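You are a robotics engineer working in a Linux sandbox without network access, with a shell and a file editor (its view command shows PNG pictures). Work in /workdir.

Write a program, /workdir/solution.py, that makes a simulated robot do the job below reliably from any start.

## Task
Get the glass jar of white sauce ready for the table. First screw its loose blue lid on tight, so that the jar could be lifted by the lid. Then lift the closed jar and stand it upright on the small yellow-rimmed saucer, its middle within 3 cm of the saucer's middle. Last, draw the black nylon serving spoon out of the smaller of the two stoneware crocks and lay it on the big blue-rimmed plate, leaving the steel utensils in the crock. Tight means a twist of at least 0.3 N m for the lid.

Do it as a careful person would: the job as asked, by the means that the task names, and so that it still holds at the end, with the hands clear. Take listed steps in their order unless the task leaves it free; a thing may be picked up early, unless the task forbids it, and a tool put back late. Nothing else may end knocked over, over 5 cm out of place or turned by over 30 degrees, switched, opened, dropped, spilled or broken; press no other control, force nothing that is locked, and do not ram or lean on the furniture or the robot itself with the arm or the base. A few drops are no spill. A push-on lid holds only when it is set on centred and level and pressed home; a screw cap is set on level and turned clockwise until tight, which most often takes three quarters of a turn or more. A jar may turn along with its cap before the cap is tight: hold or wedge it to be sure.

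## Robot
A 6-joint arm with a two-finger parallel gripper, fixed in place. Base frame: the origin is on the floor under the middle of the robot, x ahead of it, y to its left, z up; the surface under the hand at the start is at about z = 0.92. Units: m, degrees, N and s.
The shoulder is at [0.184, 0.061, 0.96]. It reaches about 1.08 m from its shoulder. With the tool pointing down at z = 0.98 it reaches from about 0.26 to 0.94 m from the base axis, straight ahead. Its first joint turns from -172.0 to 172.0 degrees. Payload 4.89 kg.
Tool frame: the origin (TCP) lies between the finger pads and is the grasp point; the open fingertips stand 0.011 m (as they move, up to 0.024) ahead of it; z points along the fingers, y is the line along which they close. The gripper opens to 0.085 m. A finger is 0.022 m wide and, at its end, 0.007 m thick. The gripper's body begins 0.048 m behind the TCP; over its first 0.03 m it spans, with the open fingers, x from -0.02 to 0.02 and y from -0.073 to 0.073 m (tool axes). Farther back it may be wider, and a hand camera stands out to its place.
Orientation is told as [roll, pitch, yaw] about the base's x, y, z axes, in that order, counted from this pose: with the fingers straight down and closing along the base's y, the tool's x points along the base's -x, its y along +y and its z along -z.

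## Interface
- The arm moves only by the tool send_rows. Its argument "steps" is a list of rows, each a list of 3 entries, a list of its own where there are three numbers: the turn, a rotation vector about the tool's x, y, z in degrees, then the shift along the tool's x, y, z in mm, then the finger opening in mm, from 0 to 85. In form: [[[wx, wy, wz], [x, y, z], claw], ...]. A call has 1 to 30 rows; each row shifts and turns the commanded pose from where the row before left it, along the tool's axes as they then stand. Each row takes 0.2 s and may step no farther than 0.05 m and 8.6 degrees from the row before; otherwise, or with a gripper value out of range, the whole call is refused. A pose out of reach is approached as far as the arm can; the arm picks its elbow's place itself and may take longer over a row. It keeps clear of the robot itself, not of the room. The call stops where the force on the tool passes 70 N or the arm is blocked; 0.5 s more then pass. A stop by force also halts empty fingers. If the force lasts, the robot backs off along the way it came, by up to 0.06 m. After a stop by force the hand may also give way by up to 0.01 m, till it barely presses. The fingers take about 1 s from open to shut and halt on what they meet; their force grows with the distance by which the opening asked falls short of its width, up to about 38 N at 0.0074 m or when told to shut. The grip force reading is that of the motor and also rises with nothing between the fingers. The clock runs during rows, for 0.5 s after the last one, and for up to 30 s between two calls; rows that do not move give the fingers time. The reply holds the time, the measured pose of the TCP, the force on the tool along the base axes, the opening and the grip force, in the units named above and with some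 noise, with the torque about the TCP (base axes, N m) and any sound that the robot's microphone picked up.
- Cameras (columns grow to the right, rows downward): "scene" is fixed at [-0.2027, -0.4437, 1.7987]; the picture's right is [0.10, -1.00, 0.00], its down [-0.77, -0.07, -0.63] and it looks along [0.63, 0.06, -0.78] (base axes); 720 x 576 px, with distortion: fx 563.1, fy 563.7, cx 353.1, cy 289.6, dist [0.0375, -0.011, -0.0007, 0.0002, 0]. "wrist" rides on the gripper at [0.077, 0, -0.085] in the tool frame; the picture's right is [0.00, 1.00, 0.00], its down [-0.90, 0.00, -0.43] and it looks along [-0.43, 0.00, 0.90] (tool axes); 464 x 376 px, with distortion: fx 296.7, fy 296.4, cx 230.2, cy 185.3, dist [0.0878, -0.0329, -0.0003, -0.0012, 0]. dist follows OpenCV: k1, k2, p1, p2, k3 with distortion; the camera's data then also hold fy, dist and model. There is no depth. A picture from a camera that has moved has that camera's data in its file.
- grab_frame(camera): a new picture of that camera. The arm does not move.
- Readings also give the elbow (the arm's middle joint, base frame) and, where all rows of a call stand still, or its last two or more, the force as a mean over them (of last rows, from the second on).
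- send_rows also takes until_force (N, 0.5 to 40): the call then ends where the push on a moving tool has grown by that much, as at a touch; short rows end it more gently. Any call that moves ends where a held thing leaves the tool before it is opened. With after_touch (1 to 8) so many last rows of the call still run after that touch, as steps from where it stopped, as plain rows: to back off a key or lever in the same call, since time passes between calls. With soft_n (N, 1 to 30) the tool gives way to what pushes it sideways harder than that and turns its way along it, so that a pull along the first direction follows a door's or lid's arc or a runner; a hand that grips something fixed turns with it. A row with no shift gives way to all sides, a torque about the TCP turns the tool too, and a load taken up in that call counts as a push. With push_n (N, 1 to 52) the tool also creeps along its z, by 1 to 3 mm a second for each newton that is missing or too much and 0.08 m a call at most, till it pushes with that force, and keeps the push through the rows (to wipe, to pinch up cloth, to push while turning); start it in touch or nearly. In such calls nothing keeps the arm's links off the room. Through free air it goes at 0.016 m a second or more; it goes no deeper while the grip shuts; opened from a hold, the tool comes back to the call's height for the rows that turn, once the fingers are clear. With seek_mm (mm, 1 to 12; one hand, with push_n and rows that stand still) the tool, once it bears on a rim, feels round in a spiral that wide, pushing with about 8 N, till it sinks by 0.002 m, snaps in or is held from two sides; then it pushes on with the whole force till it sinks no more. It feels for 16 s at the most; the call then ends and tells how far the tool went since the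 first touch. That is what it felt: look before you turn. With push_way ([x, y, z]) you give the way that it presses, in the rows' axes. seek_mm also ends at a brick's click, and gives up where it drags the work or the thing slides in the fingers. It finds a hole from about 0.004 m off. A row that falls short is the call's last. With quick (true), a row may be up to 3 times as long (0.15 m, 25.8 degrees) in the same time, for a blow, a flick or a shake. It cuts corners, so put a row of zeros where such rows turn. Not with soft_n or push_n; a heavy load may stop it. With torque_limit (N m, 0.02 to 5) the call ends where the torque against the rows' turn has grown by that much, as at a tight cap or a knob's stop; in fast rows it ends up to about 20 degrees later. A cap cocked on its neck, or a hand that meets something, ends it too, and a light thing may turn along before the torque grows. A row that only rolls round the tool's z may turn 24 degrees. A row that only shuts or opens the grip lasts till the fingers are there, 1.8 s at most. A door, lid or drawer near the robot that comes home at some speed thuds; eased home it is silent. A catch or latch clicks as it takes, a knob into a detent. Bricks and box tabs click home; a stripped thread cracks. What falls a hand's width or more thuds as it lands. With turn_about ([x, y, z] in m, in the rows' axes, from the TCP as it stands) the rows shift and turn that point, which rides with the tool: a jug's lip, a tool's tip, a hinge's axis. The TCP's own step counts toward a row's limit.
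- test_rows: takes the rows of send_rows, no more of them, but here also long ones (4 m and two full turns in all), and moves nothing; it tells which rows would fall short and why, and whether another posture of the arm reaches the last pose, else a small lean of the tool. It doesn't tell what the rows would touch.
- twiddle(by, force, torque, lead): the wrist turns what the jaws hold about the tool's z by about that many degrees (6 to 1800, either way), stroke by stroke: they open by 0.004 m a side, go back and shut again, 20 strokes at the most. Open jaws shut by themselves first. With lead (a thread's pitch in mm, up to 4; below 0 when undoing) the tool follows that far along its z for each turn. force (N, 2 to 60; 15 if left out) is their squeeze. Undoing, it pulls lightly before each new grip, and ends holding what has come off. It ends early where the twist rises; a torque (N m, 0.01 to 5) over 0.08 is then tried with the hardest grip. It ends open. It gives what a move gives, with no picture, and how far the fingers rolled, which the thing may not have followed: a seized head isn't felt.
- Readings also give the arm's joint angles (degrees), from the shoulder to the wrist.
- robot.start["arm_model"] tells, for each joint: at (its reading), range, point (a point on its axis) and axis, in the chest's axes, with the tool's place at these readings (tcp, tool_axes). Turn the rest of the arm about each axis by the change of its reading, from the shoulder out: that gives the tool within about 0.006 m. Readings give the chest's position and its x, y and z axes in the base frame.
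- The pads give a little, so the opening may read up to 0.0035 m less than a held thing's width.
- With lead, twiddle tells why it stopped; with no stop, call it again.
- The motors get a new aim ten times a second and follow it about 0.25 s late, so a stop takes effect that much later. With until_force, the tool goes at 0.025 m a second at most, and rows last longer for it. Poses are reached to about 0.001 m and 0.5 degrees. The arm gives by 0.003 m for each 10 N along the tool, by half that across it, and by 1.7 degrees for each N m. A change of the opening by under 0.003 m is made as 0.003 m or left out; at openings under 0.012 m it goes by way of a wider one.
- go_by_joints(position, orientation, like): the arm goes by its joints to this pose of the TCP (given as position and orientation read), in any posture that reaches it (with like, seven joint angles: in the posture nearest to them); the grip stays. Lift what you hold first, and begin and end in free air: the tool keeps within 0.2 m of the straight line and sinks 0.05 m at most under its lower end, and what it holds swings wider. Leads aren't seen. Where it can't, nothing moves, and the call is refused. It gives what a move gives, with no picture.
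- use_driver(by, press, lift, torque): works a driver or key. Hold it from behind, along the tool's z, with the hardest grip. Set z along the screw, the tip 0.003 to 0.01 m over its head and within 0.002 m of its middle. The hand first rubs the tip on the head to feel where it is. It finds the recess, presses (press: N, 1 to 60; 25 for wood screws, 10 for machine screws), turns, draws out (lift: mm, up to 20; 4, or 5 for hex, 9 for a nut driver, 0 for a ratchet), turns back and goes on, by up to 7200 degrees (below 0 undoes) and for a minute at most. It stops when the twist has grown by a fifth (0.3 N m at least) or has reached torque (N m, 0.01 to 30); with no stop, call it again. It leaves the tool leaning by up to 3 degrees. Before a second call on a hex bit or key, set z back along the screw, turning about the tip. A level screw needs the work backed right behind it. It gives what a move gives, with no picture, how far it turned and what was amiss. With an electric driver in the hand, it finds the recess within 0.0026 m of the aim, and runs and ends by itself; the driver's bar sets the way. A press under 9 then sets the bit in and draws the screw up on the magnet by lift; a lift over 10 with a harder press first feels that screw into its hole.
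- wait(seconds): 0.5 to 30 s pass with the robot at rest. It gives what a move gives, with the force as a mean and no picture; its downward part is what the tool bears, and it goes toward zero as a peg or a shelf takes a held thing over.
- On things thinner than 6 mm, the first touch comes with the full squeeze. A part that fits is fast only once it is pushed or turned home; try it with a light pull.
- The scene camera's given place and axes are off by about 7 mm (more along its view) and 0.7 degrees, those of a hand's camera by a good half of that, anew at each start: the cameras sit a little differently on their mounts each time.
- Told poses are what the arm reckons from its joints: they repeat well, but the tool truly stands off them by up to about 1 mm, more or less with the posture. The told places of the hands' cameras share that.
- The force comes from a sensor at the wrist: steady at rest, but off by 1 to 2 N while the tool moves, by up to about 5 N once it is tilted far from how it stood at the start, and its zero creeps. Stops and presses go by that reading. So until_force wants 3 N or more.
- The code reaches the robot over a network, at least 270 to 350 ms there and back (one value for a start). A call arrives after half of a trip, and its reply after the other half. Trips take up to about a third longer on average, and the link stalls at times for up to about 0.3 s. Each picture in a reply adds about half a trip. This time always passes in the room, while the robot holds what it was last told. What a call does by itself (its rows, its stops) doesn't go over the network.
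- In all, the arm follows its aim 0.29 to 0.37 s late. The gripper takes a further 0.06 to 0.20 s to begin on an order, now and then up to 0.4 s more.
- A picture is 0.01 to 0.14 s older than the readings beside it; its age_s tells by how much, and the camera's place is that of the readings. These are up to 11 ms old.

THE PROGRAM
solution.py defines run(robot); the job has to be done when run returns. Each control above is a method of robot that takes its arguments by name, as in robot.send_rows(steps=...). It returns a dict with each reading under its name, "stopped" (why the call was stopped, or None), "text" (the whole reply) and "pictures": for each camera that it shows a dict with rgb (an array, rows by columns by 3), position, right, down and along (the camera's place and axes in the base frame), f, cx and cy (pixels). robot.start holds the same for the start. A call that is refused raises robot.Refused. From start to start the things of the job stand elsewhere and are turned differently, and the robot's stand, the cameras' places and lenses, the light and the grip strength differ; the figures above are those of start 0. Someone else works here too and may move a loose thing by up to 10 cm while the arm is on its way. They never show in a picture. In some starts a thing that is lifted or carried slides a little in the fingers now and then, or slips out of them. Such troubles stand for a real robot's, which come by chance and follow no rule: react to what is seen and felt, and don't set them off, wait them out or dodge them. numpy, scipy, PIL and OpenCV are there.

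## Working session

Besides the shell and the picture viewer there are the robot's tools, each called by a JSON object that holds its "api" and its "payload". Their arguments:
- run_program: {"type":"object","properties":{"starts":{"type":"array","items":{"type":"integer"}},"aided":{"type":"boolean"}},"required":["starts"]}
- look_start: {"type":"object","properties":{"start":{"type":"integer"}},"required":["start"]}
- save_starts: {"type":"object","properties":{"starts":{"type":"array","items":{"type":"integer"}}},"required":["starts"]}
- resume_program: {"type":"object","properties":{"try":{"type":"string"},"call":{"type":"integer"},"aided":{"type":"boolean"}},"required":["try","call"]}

Start 0 reads:
time: 0.0
position: [0.3183, -0.2218, 1.3235]
orientation: [0.0, 0.0, 0.0]
force: [0.0, 0.0, 0.0]
ft_torque: [0.0, 0.0, 0.0]
gripper_width: 0.0852
grasp_force: 0.0
joint angles: [-63.8, -17.0, 0.0, 76.5, 59.4, 90.0, -63.8]
elbow: [0.011, 0.1152, 1.3659]
chest position: [0.0001, 0.0001, 0.9601]
chest axes: [[1.0, 0.0, 0.0], [0.0, 1.0, 0.0], [0.0, 0.0, 1.0]]
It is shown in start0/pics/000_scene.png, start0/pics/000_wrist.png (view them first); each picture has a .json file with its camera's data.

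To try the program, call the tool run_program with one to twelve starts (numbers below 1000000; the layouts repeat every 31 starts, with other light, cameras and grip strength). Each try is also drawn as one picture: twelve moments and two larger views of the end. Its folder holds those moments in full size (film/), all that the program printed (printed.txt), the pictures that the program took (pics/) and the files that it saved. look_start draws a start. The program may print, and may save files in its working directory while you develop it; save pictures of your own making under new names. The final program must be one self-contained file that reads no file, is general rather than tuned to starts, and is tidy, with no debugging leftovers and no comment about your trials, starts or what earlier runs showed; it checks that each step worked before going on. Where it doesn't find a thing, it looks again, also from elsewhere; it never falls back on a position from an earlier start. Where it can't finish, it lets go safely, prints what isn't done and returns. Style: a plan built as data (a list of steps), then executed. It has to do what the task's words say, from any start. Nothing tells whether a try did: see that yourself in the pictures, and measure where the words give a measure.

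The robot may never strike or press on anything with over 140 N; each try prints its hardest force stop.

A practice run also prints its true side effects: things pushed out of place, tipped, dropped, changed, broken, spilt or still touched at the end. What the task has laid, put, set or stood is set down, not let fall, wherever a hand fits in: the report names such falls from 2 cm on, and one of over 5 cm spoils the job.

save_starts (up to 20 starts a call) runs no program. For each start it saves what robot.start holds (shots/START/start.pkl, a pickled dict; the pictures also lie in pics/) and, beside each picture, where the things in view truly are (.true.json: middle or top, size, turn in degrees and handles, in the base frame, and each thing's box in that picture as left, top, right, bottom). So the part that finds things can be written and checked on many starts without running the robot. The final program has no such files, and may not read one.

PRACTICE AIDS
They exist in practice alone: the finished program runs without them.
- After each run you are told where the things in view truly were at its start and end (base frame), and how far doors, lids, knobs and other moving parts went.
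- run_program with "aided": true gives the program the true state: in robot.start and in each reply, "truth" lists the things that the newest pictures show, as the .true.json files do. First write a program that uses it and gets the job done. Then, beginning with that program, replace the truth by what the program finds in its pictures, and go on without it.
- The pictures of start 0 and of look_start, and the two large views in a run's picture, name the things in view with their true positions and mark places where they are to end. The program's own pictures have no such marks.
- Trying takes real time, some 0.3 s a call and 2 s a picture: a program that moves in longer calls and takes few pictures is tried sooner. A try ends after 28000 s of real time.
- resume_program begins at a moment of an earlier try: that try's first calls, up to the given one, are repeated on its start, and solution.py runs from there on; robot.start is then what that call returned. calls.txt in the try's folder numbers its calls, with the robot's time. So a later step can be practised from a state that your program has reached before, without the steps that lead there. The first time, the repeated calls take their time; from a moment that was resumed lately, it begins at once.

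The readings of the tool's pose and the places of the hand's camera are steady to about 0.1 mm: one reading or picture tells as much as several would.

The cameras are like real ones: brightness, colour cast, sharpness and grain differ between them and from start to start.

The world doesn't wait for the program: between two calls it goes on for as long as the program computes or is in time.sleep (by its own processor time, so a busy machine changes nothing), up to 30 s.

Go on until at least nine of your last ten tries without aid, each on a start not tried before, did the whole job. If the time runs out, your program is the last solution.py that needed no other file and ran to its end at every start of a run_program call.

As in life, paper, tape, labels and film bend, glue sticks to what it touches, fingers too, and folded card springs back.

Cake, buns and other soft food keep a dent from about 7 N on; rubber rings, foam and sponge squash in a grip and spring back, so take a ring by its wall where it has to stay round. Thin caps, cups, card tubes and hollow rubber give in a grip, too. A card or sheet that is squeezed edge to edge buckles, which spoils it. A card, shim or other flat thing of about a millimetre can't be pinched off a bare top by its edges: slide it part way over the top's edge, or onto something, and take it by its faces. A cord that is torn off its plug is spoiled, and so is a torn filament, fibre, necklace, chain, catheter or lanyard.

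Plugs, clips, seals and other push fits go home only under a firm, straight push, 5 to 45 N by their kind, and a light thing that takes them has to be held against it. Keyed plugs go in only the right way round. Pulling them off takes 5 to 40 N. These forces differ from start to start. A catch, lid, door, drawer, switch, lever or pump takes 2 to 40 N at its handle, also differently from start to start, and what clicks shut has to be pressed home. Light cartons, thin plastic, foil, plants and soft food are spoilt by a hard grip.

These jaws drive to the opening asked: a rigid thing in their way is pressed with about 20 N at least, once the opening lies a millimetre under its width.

```bash
cd /workdir; ls -laR . | head -50; cat start0/pics/*.json; nproc; free -g; python3 -V; pip list 2>/dev/null | head -50
```

```text
.:
total 16
drwxr-xr-x  4 agent agent 4096 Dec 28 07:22 .
drwxr-xr-x 22 root  root  4096 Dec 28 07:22 ..
drwxr-xr-x  2 agent agent 4096 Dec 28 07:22 pics
drwxr-xr-x  3 agent agent 4096 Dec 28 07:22 start0

./pics:
total 8
drwxr-xr-x 2 agent agent 4096 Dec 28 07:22 .
drwxr-xr-x 4 agent agent 4096 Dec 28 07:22 ..

./start0:
total 12
drwxr-xr-x 3 agent agent 4096 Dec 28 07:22 .
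drwxr-xr-x 4 agent agent 4096 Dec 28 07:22 ..
drwxr-xr-x 2 agent agent 4096 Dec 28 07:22 pics

./start0/pics:
total 788
drwxr-xr-x 2 agent agent   4096 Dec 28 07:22 .
drwxr-xr-x 3 agent agent   4096 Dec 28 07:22 ..
-rw-r--r-- 1 agent agent    277 Jan  1  1970 000_scene.json
-rw-r--r-- 1 agent agent 576286 Jan  1  1970 000_scene.png
-rw-r--r-- 1 agent agent    277 Jan  1  1970 000_wrist.json
-rw-r--r-- 1 agent agent 210112 Jan  1  1970 000_wrist.png
{"position": [-0.2027, -0.4437, 1.7987], "right": [0.096, -0.9954, 0.0], "down": [-0.7716, -0.0744, -0.6318], "along": [0.6288, 0.0607, -0.7752], "f": 563.1, "cx": 353.1, "cy": 289.6, "fy": 563.7, "dist": [0.0375, -0.011, -0.0007, 0.0002, 0], "model": "radial", "age_s": 0.114}{"position": [0.2412, -0.2228, 1.4062], "right": [0.002, 1.0, -0.0003], "down": [0.9035, -0.0017, 0.4287], "along": [0.4287, -0.0011, -0.9035], "f": 296.7, "cx": 230.2, "cy": 185.3, "fy": 296.4, "dist": [0.0878, -0.0329, -0.0003, -0.0012, 0], "model": "radial", "age_s": 0.042}2
               total        used        free      shared  buff/cache   available
Mem:               3           0           3           0           0           3
Swap:              0           0           0
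Python 3.13.15
```

View /workdir/start0/pics/000_scene.png

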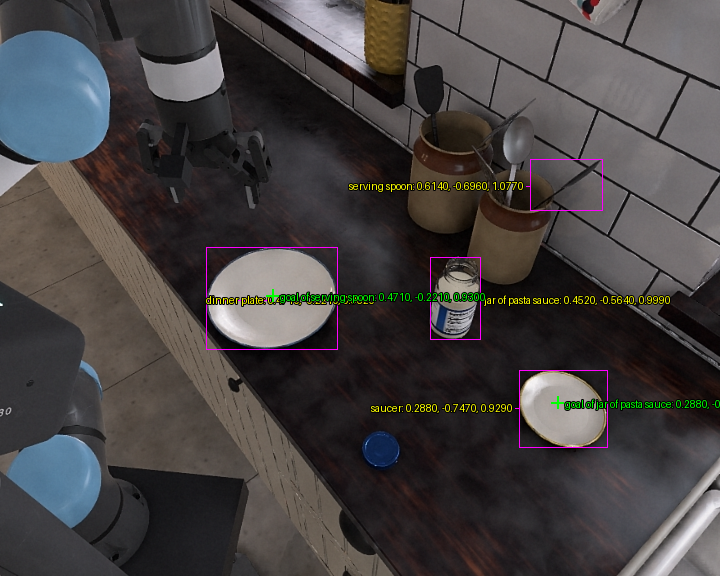

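View /workdir/start0/pics/000_wrist.png

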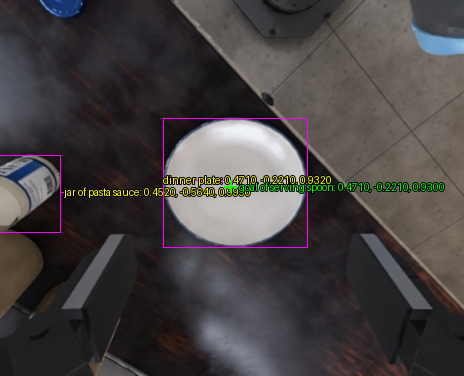

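{"api": "save_starts", "payload": {"starts": [0,1,2,3,4,5,6,7,8,9,10,11,12,13,14,15,16,17,18,19]}}

```text
shots/0: start.pkl, pics/000_scene.true.json, pics/000_wrist.true.json
shots/1: start.pkl, pics/000_scene.true.json, pics/000_wrist.true.json
shots/2: start.pkl, pics/000_scene.true.json, pics/000_wrist.true.json
shots/3: start.pkl, pics/000_scene.true.json, pics/000_wrist.true.json
shots/4: start.pkl, pics/000_scene.true.json, pics/000_wrist.true.json
shots/5: start.pkl, pics/000_scene.true.json, pics/000_wrist.true.json
shots/6: start.pkl, pics/000_scene.true.json, pics/000_wrist.true.json
shots/7: start.pkl, pics/000_scene.true.json, pics/000_wrist.true.json
shots/8: start.pkl, pics/000_scene.true.json, pics/000_wrist.true.json
shots/9: start.pkl, pics/000_scene.true.json, pics/000_wrist.true.json
shots/10: start.pkl, pics/000_scene.true.json, pics/000_wrist.true.json
shots/11: start.pkl, pics/000_scene.true.json, pics/000_wrist.true.json
shots/12: start.pkl, pics/000_scene.true.json, pics/000_wrist.true.json
shots/13: start.pkl, pics/000_scene.true.json, pics/000_wrist.true.json
shots/14: start.pkl, pics/000_scene.true.json, pics/000_wrist.true.json
shots/15: start.pkl, pics/000_scene.true.json, pics/000_wrist.true.json
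shots/16: start.pkl, pics/000_scene.true.json, pics/000_wrist.true.json
shots/17: start.pkl, pics/000_scene.true.json, pics/000_wrist.true.json
shots/18: start.pkl, pics/000_scene.true.json, pics/000_wrist.true.json
shots/19: start.pkl, pics/000_scene.true.json, pics/000_wrist.true.json
```

```bash
cd /workdir; ls shots shots/0 shots/0/pics; cat shots/0/pics/*.true.json; python3 -c "
import pickle
d=pickle.load(open('shots/0/start.pkl','rb'))
for k,v in d.items():
    if k!='pictures': print(k,':',v)
for k,v in d['pictures'].items():
    print(k,{a:(b if a!='rgb' else b.shape) for a,b in v.items()})
"; python3 -c "import cv2,scipy,numpy,PIL;print(cv2.__version__,scipy.__version__,numpy.__version__,PIL.__version__)"; python3 -c "import matplotlib"; python3 -c "import sklearn"; python3 -c "import torch"; which gcc g++
```

```text
shots:
0
1
10
11
12
13
14
15
16
17
18
19
2
3
4
5
6
7
8
9

shots/0:
pics
start.pkl

shots/0/pics:
000_scene.json
000_scene.png
000_scene.true.json
000_wrist.json
000_wrist.png
000_wrist.true.json
{"time_s": 0.0, "things": [{"name": "jar of pasta sauce", "centre": [0.452, -0.564, 0.999], "size": [0.076, 0.076, 0.158], "yaw": 55.0, "tilt": 0, "foot_top_z": [0.92, 1.078], "box": [430, 257, 480, 339]}, {"name": "saucer", "centre": [0.288, -0.747, 0.929], "size": [0.14, 0.14, 0.019], "yaw": -70.0, "tilt": 0, "foot_top_z": [0.92, 0.939], "box": [519, 370, 607, 447]}, {"name": "serving spoon", "centre": [0.614, -0.696, 1.077], "size": [0.338, 0.053, 0.009], "yaw": -130.0, "tilt": 62, "foot_top_z": [0.926, 1.228], "handles": [[0.647, -0.657, 0.981]], "box": [530, 159, 602, 210]}, {"name": "dinner plate", "centre": [0.471, -0.221, 0.932], "size": [0.25, 0.25, 0.024], "yaw": -176.0, "tilt": 0, "foot_top_z": [0.92, 0.944], "box": [206, 247, 337, 349]}]}{"time_s":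 0.0, "things": [{"name": "jar of pasta sauce", "centre": [0.452, -0.564, 0.999], "size": [0.076, 0.076, 0.158], "yaw": 55.0, "tilt": 0, "foot_top_z": [0.92, 1.078], "box": [-8, 155, 60, 232]}, {"name": "saucer", "centre": [0.288, -0.747, 0.929], "size": [0.14, 0.14, 0.019], "yaw": -70.0, "tilt": 0, "foot_top_z": [0.92, 0.939]}, {"name": "serving spoon", "centre": [0.614, -0.696, 1.077], "size": [0.338, 0.053, 0.009], "yaw": -130.0, "tilt": 62, "foot_top_z": [0.926, 1.228], "handles": [[0.647, -0.657, 0.981]]}, {"name": "dinner plate", "centre": [0.471, -0.221, 0.932], "size": [0.25, 0.25, 0.024], "yaw": -176.0, "tilt": 0, "foot_top_z": [0.92, 0.944], "box": [163, 118, 307, 247]}]}stopped : None
text : time: 0.0
position: [0.3183, -0.2218, 1.3235]
orientation: [0.0, 0.0, 0.0]
force: [0.0, 0.0, 0.0]
ft_torque: [0.0, 0.0, 0.0]
gripper_width: 0.0852
grasp_force: 0.0
joint angles: [-63.8, -17.0, 0.0, 76.5, 59.4, 90.0, -63.8]
elbow: [0.011, 0.1152, 1.3659]
chest position: [0.0001, 0.0001, 0.9601]
chest axes: [[1.0, 0.0, 0.0], [0.0, 1.0, 0.0], [0.0, 0.0, 1.0]]
time : 0.0
position : [0.3183, -0.2218, 1.3235]
orientation : [0.0, 0.0, 0.0]
force : [0.0, 0.0, 0.0]
ft_torque : [0.0, 0.0, 0.0]
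gripper_width : 0.0852
grasp_force : 0.0
joint angles : [-63.8, -17.0, 0.0, 76.5, 59.4, 90.0, -63.8]
elbow : [0.011, 0.1152, 1.3659]
chest position : [0.0001, 0.0001, 0.9601]
chest axes : [[1.0, 0.0, 0.0], [0.0, 1.0, 0.0], [0.0, 0.0, 1.0]]
arm_model : {'at': [-63.81, -17.05, 0.0, 76.51, 59.44, 90.03, -63.78], 'range': [[-170.0, 170.0], [-95.0, 112.0], [0.0, 0.0], [2.0, 164.0], [-66.0, 273.0], [-170.0, 170.0], [-175.0, 175.0]], 'point': [[0.06, 0.0, 0.0], [0.1838, 0.0609, 0.0], [0.1838, 0.0609, 0.0], [0.0113, 0.1149, 0.4063], [0.1603, -0.1881, 0.6055], [0.2743, -0.132, 0.6055], [0.3183, -0.2217, 0.5054]], 'axis': [[0.0, 0.0, 1.0], [0.8973, 0.4414, 0.0], [0.0, 0.0, 0.0], [0.8973, 0.4414, 0.0], [-0.8973, -0.4414, 0.0], [-0.4414, 0.8973, 0.0005], [-0.0007, 0.0002, -1.0]], 'slides': [False, False, False, False, False, False, False], 'tcp': [0.3182, -0.2217, 0.3634], 'tool_axes': [[-1.0, 0.0004, 0.0007], [0.0004, 1.0, 0.0002], [-0.0007, 0.0002, -1.0]]}
scene {'position': array([-0.2027, -0.4437,  1.7987]), 'right': array([ 0.096 , -0.9954,  0.    ]), 'down': array([-0.7716, -0.0744, -0.6318]), 'along': array([ 0.6288,  0.0607, -0.7752]), 'f': 563.1, 'cx': 353.1, 'cy': 289.6, 'fy': 563.7, 'dist': array([ 0.0375, -0.011 , -0.0007,  0.0002,  0.    ]), 'model': 'radial', 'age_s': 0.114, 'rgb': (576, 720, 3)}
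wrist {'position': array([ 0.2412, -0.2228,  1.4062]), 'right': array([ 2.e-03,  1.e+00, -3.e-04]), 'down': array([ 0.9035, -0.0017,  0.4287]), 'along': array([ 0.4287, -0.0011, -0.9035]), 'f': 296.7, 'cx': 230.2, 'cy': 185.3, 'fy': 296.4, 'dist': array([ 0.0878, -0.0329, -0.0003, -0.0012,  0.    ]), 'model': 'radial', 'age_s': 0.042, 'rgb': (376, 464, 3)}
4.12.0 1.16.1 2.3.5 12.3.0Traceback (most recent call last):
  File "<string>", line 1, in <module>
    import matplotlib
ModuleNotFoundError: No module named 'matplotlib'
Traceback (most recent call last):
  File "<string>", line 1, in <module>
    import sklearn
ModuleNotFoundError: No module named 'sklearn'
Traceback (most recent call last):
  File "<string>", line 1, in <module>
    import torch
ModuleNotFoundError: No module named 'torch'
which: no gcc in (/usr/local/sbin:/usr/local/bin:/usr/sbin:/usr/bin:/sbin:/bin)
which: no g++ in (/usr/local/sbin:/usr/local/bin:/usr/sbin:/usr/bin:/sbin:/bin)
```

```bash
cd /workdir; mkdir -p v; cat > mont.py <<'E'
import sys,cv2,numpy as np
def mont(ims,cols,out,scale=1.0):
    ims=[cv2.resize(i,None,fx=scale,fy=scale,interpolation=cv2.INTER_AREA if scale<1 else cv2.INTER_CUBIC) for i in ims]
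    h=max(i.shape[0] for i in ims);w=max(i.shape[1] for i in ims)
    rows=(len(ims)+cols-1)//cols
    M=np.zeros((rows*h,cols*w,3),np.uint8)
    for k,i in enumerate(ims):
        r,c=divmod(k,cols);M[r*h:r*h+i.shape[0],c*w:c*w+i.shape[1]]=i
    cv2.imwrite(out,M)
E
python3 -c "
from mont import *
import pickle,json
for g in range(4):
    ims=[]
    for s in range(g*6,min(20,g*6+6)):
        i=cv2.imread(f'shots/{s}/pics/000_scene.png');cv2.putText(i,str(s),(10,30),0,1,(0,255,0),2);ims.append(i)
    mont(ims,3,f'v/m{g}.png',0.9)
for s in range(20):
    t=json.load(open(f'shots/{s}/pics/000_scene.true.json'))
    d=pickle.load(open(f'shots/{s}/start.pkl','rb'))
    print(s,d['position'],d['orientation'],d['pictures']['scene']['position'],d['pictures']['scene']['along'], d['arm_model']['point'][0])
    for x in t['things']: print('    ',x['name'],x['centre'],x['size'],x['yaw'],x['tilt'],x['foot_top_z'],x.get('handles',''))
"
```

```text
0 [0.3183, -0.2218, 1.3235] [0.0, 0.0, 0.0] [-0.2027 -0.4437  1.7987] [ 0.6288  0.0607 -0.7752] [0.06, 0.0, 0.0]
     jar of pasta sauce [0.452, -0.564, 0.999] [0.076, 0.076, 0.158] 55.0 0 [0.92, 1.078] 
     saucer [0.288, -0.747, 0.929] [0.14, 0.14, 0.019] -70.0 0 [0.92, 0.939] 
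     serving spoon [0.614, -0.696, 1.077] [0.338, 0.053, 0.009] -130.0 62 [0.926, 1.228] [[0.647, -0.657, 0.981]]
     dinner plate [0.471, -0.221, 0.932] [0.25, 0.25, 0.024] -176.0 0 [0.92, 0.944] 
1 [0.3676, -0.3264, 1.2301] [0.0, 0.0, 0.0] [ 0.0694 -0.7969  1.8405] [ 0.4117  0.4173 -0.8102] [0.06, 0.0, 0.0]
     jar of pasta sauce [0.487, -0.445, 0.999] [0.076, 0.076, 0.158] 16.0 0 [0.92, 1.078] 
     saucer [0.231, -0.539, 0.929] [0.14, 0.14, 0.019] -92.0 0 [0.92, 0.939] 
     serving spoon [0.685, -0.696, 1.077] [0.338, 0.053, 0.009] -130.0 62 [0.926, 1.228] [[0.718, -0.657, 0.981]]
     dinner plate [0.669, -0.208, 0.932] [0.25, 0.25, 0.024] 135.0 0 [0.92, 0.944] 
     lid [0.351, -0.356, 0.927] [0.061, 0.06, 0.014] 135.0 0 [0.92, 0.934] 
2 [-0.0856, -0.5534, 1.2045] [-0.1, 0.0, 0.0] [ 1.0668 -0.0704  1.5916] [-0.703  -0.3529 -0.6175] [0.06, 0.0, 0.0]
     jar of pasta sauce [0.401, -0.542, 0.999] [0.076, 0.076, 0.158] -15.0 0 [0.92, 1.078] 
     saucer [0.162, -0.757, 0.93] [0.14, 0.14, 0.019] 136.0 0 [0.92, 0.939] 
     serving spoon [0.649, -0.661, 1.077] [0.338, 0.053, 0.009] -130.0 62 [0.926, 1.228] [[0.682, -0.621, 0.981]]
     dinner plate [0.508, -0.233, 0.932] [0.25, 0.25, 0.024] -21.0 0 [0.92, 0.944] 
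     lid [0.156, -0.48, 0.927] [0.061, 0.06, 0.014] 135.0 0 [0.92, 0.934] 
3 [0.0526, -0.4714, 1.2063] [-0.1, 0.1, 0.0] [-0.5275 -0.6421  1.3596] [ 0.8893  0.2918 -0.3523] [0.06, 0.0, 0.0]
     jar of pasta sauce [0.333, -0.466, 0.999] [0.076, 0.076, 0.158] -122.0 0 [0.92, 1.078] 
     saucer [0.132, -0.674, 0.929] [0.14, 0.14, 0.019] 73.0 0 [0.92, 0.939] 
     serving spoon [0.614, -0.626, 1.077] [0.338, 0.053, 0.009] -130.0 62 [0.926, 1.228] [[0.647, -0.586, 0.981]]
     dinner plate [0.518, -0.199, 0.932] [0.25, 0.25, 0.024] 51.0 0 [0.92, 0.944] 
     lid [0.225, -0.341, 0.927] [0.061, 0.06, 0.014] 135.0 0 [0.92, 0.934] 
4 [0.5113, 0.1363, 1.2295] [0.0, 0.0, 0.0] [1.1612 0.0384 1.7109] [-0.7178 -0.3672 -0.5916] [0.06, 0.0, 0.0]
     jar of pasta sauce [0.371, -0.627, 0.999] [0.076, 0.076, 0.158] -21.0 0 [0.92, 1.078] 
     saucer [0.258, -0.781, 0.929] [0.14, 0.14, 0.019] -124.0 0 [0.92, 0.939] 
     serving spoon [0.685, -0.696, 1.077] [0.338, 0.053, 0.009] -130.0 62 [0.926, 1.228] [[0.718, -0.657, 0.981]]
     dinner plate [0.506, -0.397, 0.932] [0.25, 0.25, 0.024] 62.0 0 [0.92, 0.944] 
5 [0.4427, -0.2516, 1.2548] [-0.1, 0.0, 0.0] [0.8453 0.2106 1.6206] [-0.4077 -0.676  -0.6139] [0.06, 0.0, 0.0]
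     jar of pasta sauce [0.485, -0.597, 0.999] [0.076, 0.076, 0.158] 127.0 0 [0.92, 1.078] 
     saucer [0.236, -0.683, 0.929] [0.14, 0.14, 0.019] 176.0 0 [0.92, 0.939] 
     serving spoon [0.685, -0.696, 1.077] [0.338, 0.053, 0.009] -130.0 62 [0.926, 1.228] [[0.718, -0.657, 0.981]]
     dinner plate [0.591, -0.27, 0.932] [0.25, 0.25, 0.024] -164.0 0 [0.92, 0.944] 
     lid [0.257, -0.45, 0.927] [0.061, 0.06, 0.014] 135.0 0 [0.92, 0.934] 
6 [0.3733, -0.1063, 1.3253] [0.0, 0.0, 0.0] [-0.1328 -0.4951  1.8136] [ 0.5417  0.183  -0.8204] [0.06, 0.0, 0.0]
     jar of pasta sauce [0.453, -0.373, 0.999] [0.076, 0.076, 0.158] -92.0 0 [0.92, 1.078] 
     saucer [0.185, -0.516, 0.929] [0.14, 0.14, 0.019] -62.0 0 [0.92, 0.939] 
     serving spoon [0.685, -0.626, 1.077] [0.338, 0.053, 0.009] -130.0 62 [0.926, 1.228] [[0.718, -0.586, 0.981]]
     dinner plate [0.544, -0.137, 0.932] [0.25, 0.25, 0.024] 133.0 0 [0.92, 0.944] 
7 [0.4447, -0.1647, 1.2439] [0.0, 0.0, 0.0] [-0.2196 -0.3398  1.6737] [ 0.7593  0.0251 -0.6503] [0.06, 0.0, 0.0]
     jar of pasta sauce [0.418, -0.441, 0.999] [0.076, 0.076, 0.158] 107.0 0 [0.92, 1.078] 
     saucer [0.392, -0.617, 0.929] [0.14, 0.14, 0.019] 49.0 0 [0.92, 0.939] 
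     serving spoon [0.649, -0.59, 1.077] [0.338, 0.053, 0.009] -130.0 62 [0.926, 1.228] [[0.682, -0.551, 0.981]]
     dinner plate [0.643, -0.092, 0.932] [0.25, 0.25, 0.024] 135.0 0 [0.92, 0.944] 
     lid [0.325, -0.24, 0.927] [0.061, 0.06, 0.014] 135.0 0 [0.92, 0.934] 
     slotted turner [0.635, -0.541, 1.073] [0.33, 0.072, 0.009] 117.0 62 [0.926, 1.221] [[0.658, -0.585, 0.981]]
8 [0.4481, -0.265, 1.2539] [-0.1, -0.1, 0.0] [0.8361 0.2557 1.671 ] [-0.4427 -0.6169 -0.6507] [0.06, 0.0, 0.0]
     jar of pasta sauce [0.317, -0.489, 0.999] [0.076, 0.076, 0.158] 5.0 0 [0.92, 1.078] 
     saucer [0.048, -0.564, 0.929] [0.14, 0.14, 0.019] -95.0 0 [0.92, 0.939] 
     serving spoon [0.614, -0.626, 1.077] [0.338, 0.053, 0.009] -130.0 62 [0.926, 1.228] [[0.647, -0.586, 0.981]]
     dinner plate [0.576, -0.16, 0.932] [0.25, 0.25, 0.024] 135.0 0 [0.92, 0.944] 
     lid [0.257, -0.308, 0.927] [0.061, 0.06, 0.014] 135.0 0 [0.92, 0.934] 
     slotted turner [0.6, -0.576, 1.073] [0.33, 0.072, 0.009] 117.0 62 [0.926, 1.221] [[0.622, -0.621, 0.981]]
     slotted turner [0.743, -0.512, 1.092] [0.385, 0.072, 0.009] -149.0 59 [0.922, 1.262] [[0.805, -0.475, 0.981]]
     serving spoon [0.647, -0.585, 1.064] [0.308, 0.053, 0.009] -1.0 62 [0.925, 1.202] [[0.602, -0.584, 0.981]]
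     spatula [0.784, -0.449, 1.07] [0.32, 0.066, 0.009] 29.0 62 [0.925, 1.214] [[0.743, -0.472, 0.982]]
     poppy mug [0.753, -0.52, 1.473] [0.117, 0.076, 0.088] -133.0 69 [1.402, 1.544] [[0.743, -0.531, 1.523]]
9 [0.3167, -0.2242, 1.2928] [0.0, 0.0, 0.0] [0.7812 0.3051 1.6596] [-0.3584 -0.6655 -0.6548] [0.06, 0.0, 0.0]
     jar of pasta sauce [0.508, -0.392, 0.999] [0.076, 0.076, 0.158] 2.0 0 [0.92, 1.078] 
     saucer [0.095, -0.531, 0.929] [0.14, 0.14, 0.019] -87.0 0 [0.92, 0.939] 
     serving spoon [0.649, -0.661, 1.077] [0.338, 0.053, 0.009] -130.0 62 [0.926, 1.228] [[0.682, -0.621, 0.981]]
     dinner plate [0.61, -0.197, 0.932] [0.25, 0.25, 0.024] 135.0 0 [0.92, 0.944] 
     lid [0.291, -0.345, 0.927] [0.061, 0.06, 0.014] 135.0 0 [0.92, 0.934] 
10 [0.1779, -0.4397, 1.2066] [-0.3, 0.0, 0.0] [-0.1722 -0.6725  1.7828] [ 0.5761  0.2267 -0.7853] [0.06, 0.0, 0.0]
     jar of pasta sauce [0.444, -0.573, 0.999] [0.076, 0.076, 0.158] -122.0 0 [0.92, 1.078] 
     saucer [0.236, -0.703, 0.929] [0.14, 0.14, 0.019] 17.0 0 [0.92, 0.939] 
     serving spoon [0.72, -0.661, 1.077] [0.338, 0.053, 0.009] -130.0 62 [0.926, 1.228] [[0.753, -0.621, 0.981]]
     dinner plate [0.529, -0.371, 0.932] [0.25, 0.25, 0.024] 39.0 0 [0.92, 0.944] 
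     lid [0.285, -0.469, 0.927] [0.061, 0.06, 0.014] 135.0 0 [0.92, 0.934] 
11 [0.284, -0.3799, 1.3189] [0.0, 0.0, 0.0] [ 0.8663 -0.0359  1.8184] [-0.4307 -0.3517 -0.8312] [0.06, 0.0, 0.0]
     jar of pasta sauce [0.487, -0.45, 0.999] [0.076, 0.076, 0.158] 6.0 0 [0.92, 1.078] 
     saucer [0.366, -0.717, 0.929] [0.14, 0.14, 0.019] 9.0 0 [0.92, 0.939] 
     serving spoon [0.685, -0.626, 1.077] [0.338, 0.053, 0.009] -130.0 62 [0.926, 1.228] [[0.718, -0.586, 0.981]]
     dinner plate [0.573, -0.185, 0.932] [0.25, 0.25, 0.024] -39.0 0 [0.92, 0.944] 
     lid [0.255, -0.382, 0.927] [0.061, 0.06, 0.014] 135.0 0 [0.92, 0.934] 
12 [0.2696, -0.3651, 1.2564] [0.0, 0.0, 0.0] [1.2628 0.2259 1.7727] [-0.6454 -0.5035 -0.5743] [0.06, 0.0, 0.0]
     jar of pasta sauce [0.293, -0.381, 0.999] [0.076, 0.076, 0.158] -48.0 0 [0.92, 1.078] 
     saucer [0.185, -0.697, 0.929] [0.14, 0.14, 0.019] -56.0 0 [0.92, 0.939] 
     serving spoon [0.649, -0.661, 1.077] [0.338, 0.053, 0.009] -130.0 62 [0.926, 1.228] [[0.682, -0.621, 0.981]]
     dinner plate [0.537, -0.257, 0.932] [0.25, 0.25, 0.024] -87.0 0 [0.92, 0.944] 
     lid [0.243, -0.498, 0.927] [0.061, 0.06, 0.014] 135.0 0 [0.92, 0.934] 
13 [0.3447, -0.1786, 1.3131] [0.0, 0.0, 0.0] [-0.2057 -0.4398  1.7097] [ 0.7268  0.079  -0.6823] [0.06, 0.0, 0.0]
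     jar of pasta sauce [0.462, -0.537, 0.999] [0.076, 0.076, 0.158] 6.0 0 [0.92, 1.078] 
     saucer [0.313, -0.619, 0.929] [0.14, 0.14, 0.019] -43.0 0 [0.92, 0.939] 
     serving spoon [0.685, -0.626, 1.077] [0.338, 0.053, 0.009] -130.0 62 [0.926, 1.228] [[0.718, -0.586, 0.981]]
     dinner plate [0.631, -0.255, 0.932] [0.25, 0.25, 0.024] 44.0 0 [0.92, 0.944] 
     lid [0.265, -0.371, 0.927] [0.061, 0.06, 0.014] 135.0 0 [0.92, 0.934] 
14 [-0.0275, -0.4825, 1.2493] [0.0, 0.1, 0.0] [0.8497 0.1407 1.6537] [-0.4496 -0.6192 -0.6438] [0.06, 0.0, 0.0]
     jar of pasta sauce [0.383, -0.59, 0.999] [0.076, 0.076, 0.158] 59.0 0 [0.92, 1.078] 
     saucer [0.056, -0.633, 0.929] [0.14, 0.14, 0.019] 130.0 0 [0.92, 0.939] 
     serving spoon [0.649, -0.661, 1.077] [0.338, 0.053, 0.009] -130.0 62 [0.926, 1.228] [[0.682, -0.621, 0.981]]
     dinner plate [0.524, -0.284, 0.932] [0.25, 0.25, 0.024] 13.0 0 [0.92, 0.944] 
     lid [0.115, -0.522, 0.927] [0.061, 0.06, 0.014] 135.0 0 [0.92, 0.934] 
15 [0.2754, -0.3865, 1.3218] [0.0, -0.2, -0.1] [-0.6091 -0.49    1.9793] [ 0.6838  0.0683 -0.7265] [0.06, 0.0, 0.0]
     jar of pasta sauce [0.439, -0.388, 0.999] [0.076, 0.076, 0.158] -130.0 0 [0.92, 1.078] 
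     saucer [0.086, -0.614, 0.929] [0.14, 0.14, 0.019] -162.0 0 [0.92, 0.939] 
     serving spoon [0.579, -0.661, 1.077] [0.338, 0.053, 0.009] -130.0 62 [0.926, 1.228] [[0.612, -0.621, 0.981]]
     dinner plate [0.532, -0.204, 0.932] [0.25, 0.25, 0.024] 135.0 0 [0.92, 0.944] 
     lid [0.214, -0.352, 0.927] [0.061, 0.06, 0.014] 135.0 0 [0.92, 0.934] 
     slotted turner [0.564, -0.611, 1.073] [0.33, 0.072, 0.009] 117.0 62 [0.926, 1.221] [[0.587, -0.656, 0.981]]
16 [0.1877, -0.3891, 1.2494] [-0.1, 0.0, 0.0] [-0.4082 -0.9661  1.924 ] [ 0.6016  0.4304 -0.6729] [0.06, 0.0, 0.0]
     jar of pasta sauce [0.48, -0.53, 0.999] [0.076, 0.076, 0.158] -120.0 0 [0.92, 1.078] 
     saucer [0.226, -0.679, 0.929] [0.14, 0.14, 0.019] 14.0 0 [0.92, 0.939] 
     serving spoon [0.649, -0.661, 1.077] [0.338, 0.053, 0.009] -130.0 62 [0.926, 1.228] [[0.682, -0.621, 0.981]]
     dinner plate [0.594, -0.212, 0.932] [0.25, 0.25, 0.024] 135.0 0 [0.92, 0.944] 
     lid [0.276, -0.361, 0.927] [0.061, 0.06, 0.014] 135.0 0 [0.92, 0.934] 
17 [0.4478, -0.3364, 1.265] [0.0, 0.0, 0.0] [-0.7143 -0.3996  1.7982] [ 0.8318 -0.027  -0.5544] [0.06, 0.0, 0.0]
     jar of pasta sauce [0.269, -0.463, 0.999] [0.076, 0.076, 0.158] -136.0 0 [0.92, 1.078] 
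     saucer [0.243, -0.724, 0.929] [0.14, 0.14, 0.019] -150.0 0 [0.92, 0.939] 
     serving spoon [0.614, -0.626, 1.077] [0.338, 0.053, 0.009] -130.0 62 [0.926, 1.228] [[0.647, -0.586, 0.981]]
     dinner plate [0.585, -0.151, 0.932] [0.25, 0.25, 0.024] 135.0 0 [0.92, 0.944] 
     slotted turner [0.6, -0.576, 1.073] [0.33, 0.072, 0.009] 117.0 62 [0.926, 1.221] [[0.622, -0.621, 0.981]]
     serving spoon [0.647, -0.585, 1.064] [0.308, 0.053, 0.009] -1.0 62 [0.925, 1.202] [[0.602, -0.584, 0.981]]
     slotted turner [0.743, -0.512, 1.092] [0.385, 0.072, 0.009] -149.0 59 [0.922, 1.262] [[0.805, -0.475, 0.981]]
     lid [0.267, -0.299, 0.927] [0.061, 0.06, 0.014] 135.0 0 [0.92, 0.934] 
     poppy mug [0.649, -0.626, 1.473] [0.117, 0.076, 0.088] -135.0 68 [1.402, 1.544] [[0.637, -0.638, 1.523]]
     spatula [0.784, -0.449, 1.07] [0.32, 0.066, 0.009] 29.0 62 [0.925, 1.214] [[0.743, -0.472, 0.982]]
     poppy mug [0.753, -0.52, 1.473] [0.117, 0.076, 0.088] -133.0 69 [1.402, 1.544] [[0.743, -0.531, 1.523]]
     small stoneware crock [0.624, -0.595, 1.016] [0.132, 0.132, 0.191] 135.0 0 [0.92, 1.111] 
     big stoneware crock [0.769, -0.479, 1.023] [0.16, 0.16, 0.206] 135.0 0 [0.92, 1.126] 
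18 [0.2048, -0.3914, 1.2054] [0.1, 0.1, 0.0] [-0.0818 -0.7713  1.8262] [ 0.4753  0.349  -0.8076] [0.06, 0.0, 0.0]
     jar of pasta sauce [0.364, -0.544, 0.999] [0.076, 0.076, 0.158] -75.0 0 [0.92, 1.078] 
     saucer [0.244, -0.672, 0.929] [0.14, 0.14, 0.019] -57.0 0 [0.92, 0.939] 
     serving spoon [0.685, -0.626, 1.077] [0.338, 0.053, 0.009] -130.0 62 [0.926, 1.228] [[0.718, -0.586, 0.981]]
     dinner plate [0.467, -0.218, 0.932] [0.25, 0.25, 0.024] 146.0 0 [0.92, 0.944] 
     lid [0.271, -0.455, 0.927] [0.061, 0.06, 0.014] 135.0 0 [0.92, 0.934] 
19 [0.3312, -0.3386, 1.3164] [-0.1, 0.0, -0.1] [-0.1471 -0.6955  1.7822] [ 0.5235  0.3489 -0.7773] [0.06, 0.0, 0.0]
     jar of pasta sauce [0.308, -0.404, 0.999] [0.076, 0.076, 0.158] 102.0 0 [0.92, 1.078] 
     saucer [0.24, -0.63, 0.929] [0.14, 0.14, 0.019] 53.0 0 [0.92, 0.939] 
     serving spoon [0.614, -0.626, 1.077] [0.338, 0.053, 0.009] -130.0 62 [0.926, 1.228] [[0.647, -0.586, 0.981]]
     dinner plate [0.438, -0.18, 0.932] [0.25, 0.25, 0.024] -38.0 0 [0.92, 0.944] 
     lid [0.265, -0.301, 0.927] [0.061, 0.06, 0.014] 135.0 0 [0.92, 0.934] 
     slotted turner [0.6, -0.576, 1.073] [0.33, 0.072, 0.009] 117.0 62 [0.926, 1.221] [[0.622, -0.621, 0.981]]
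```

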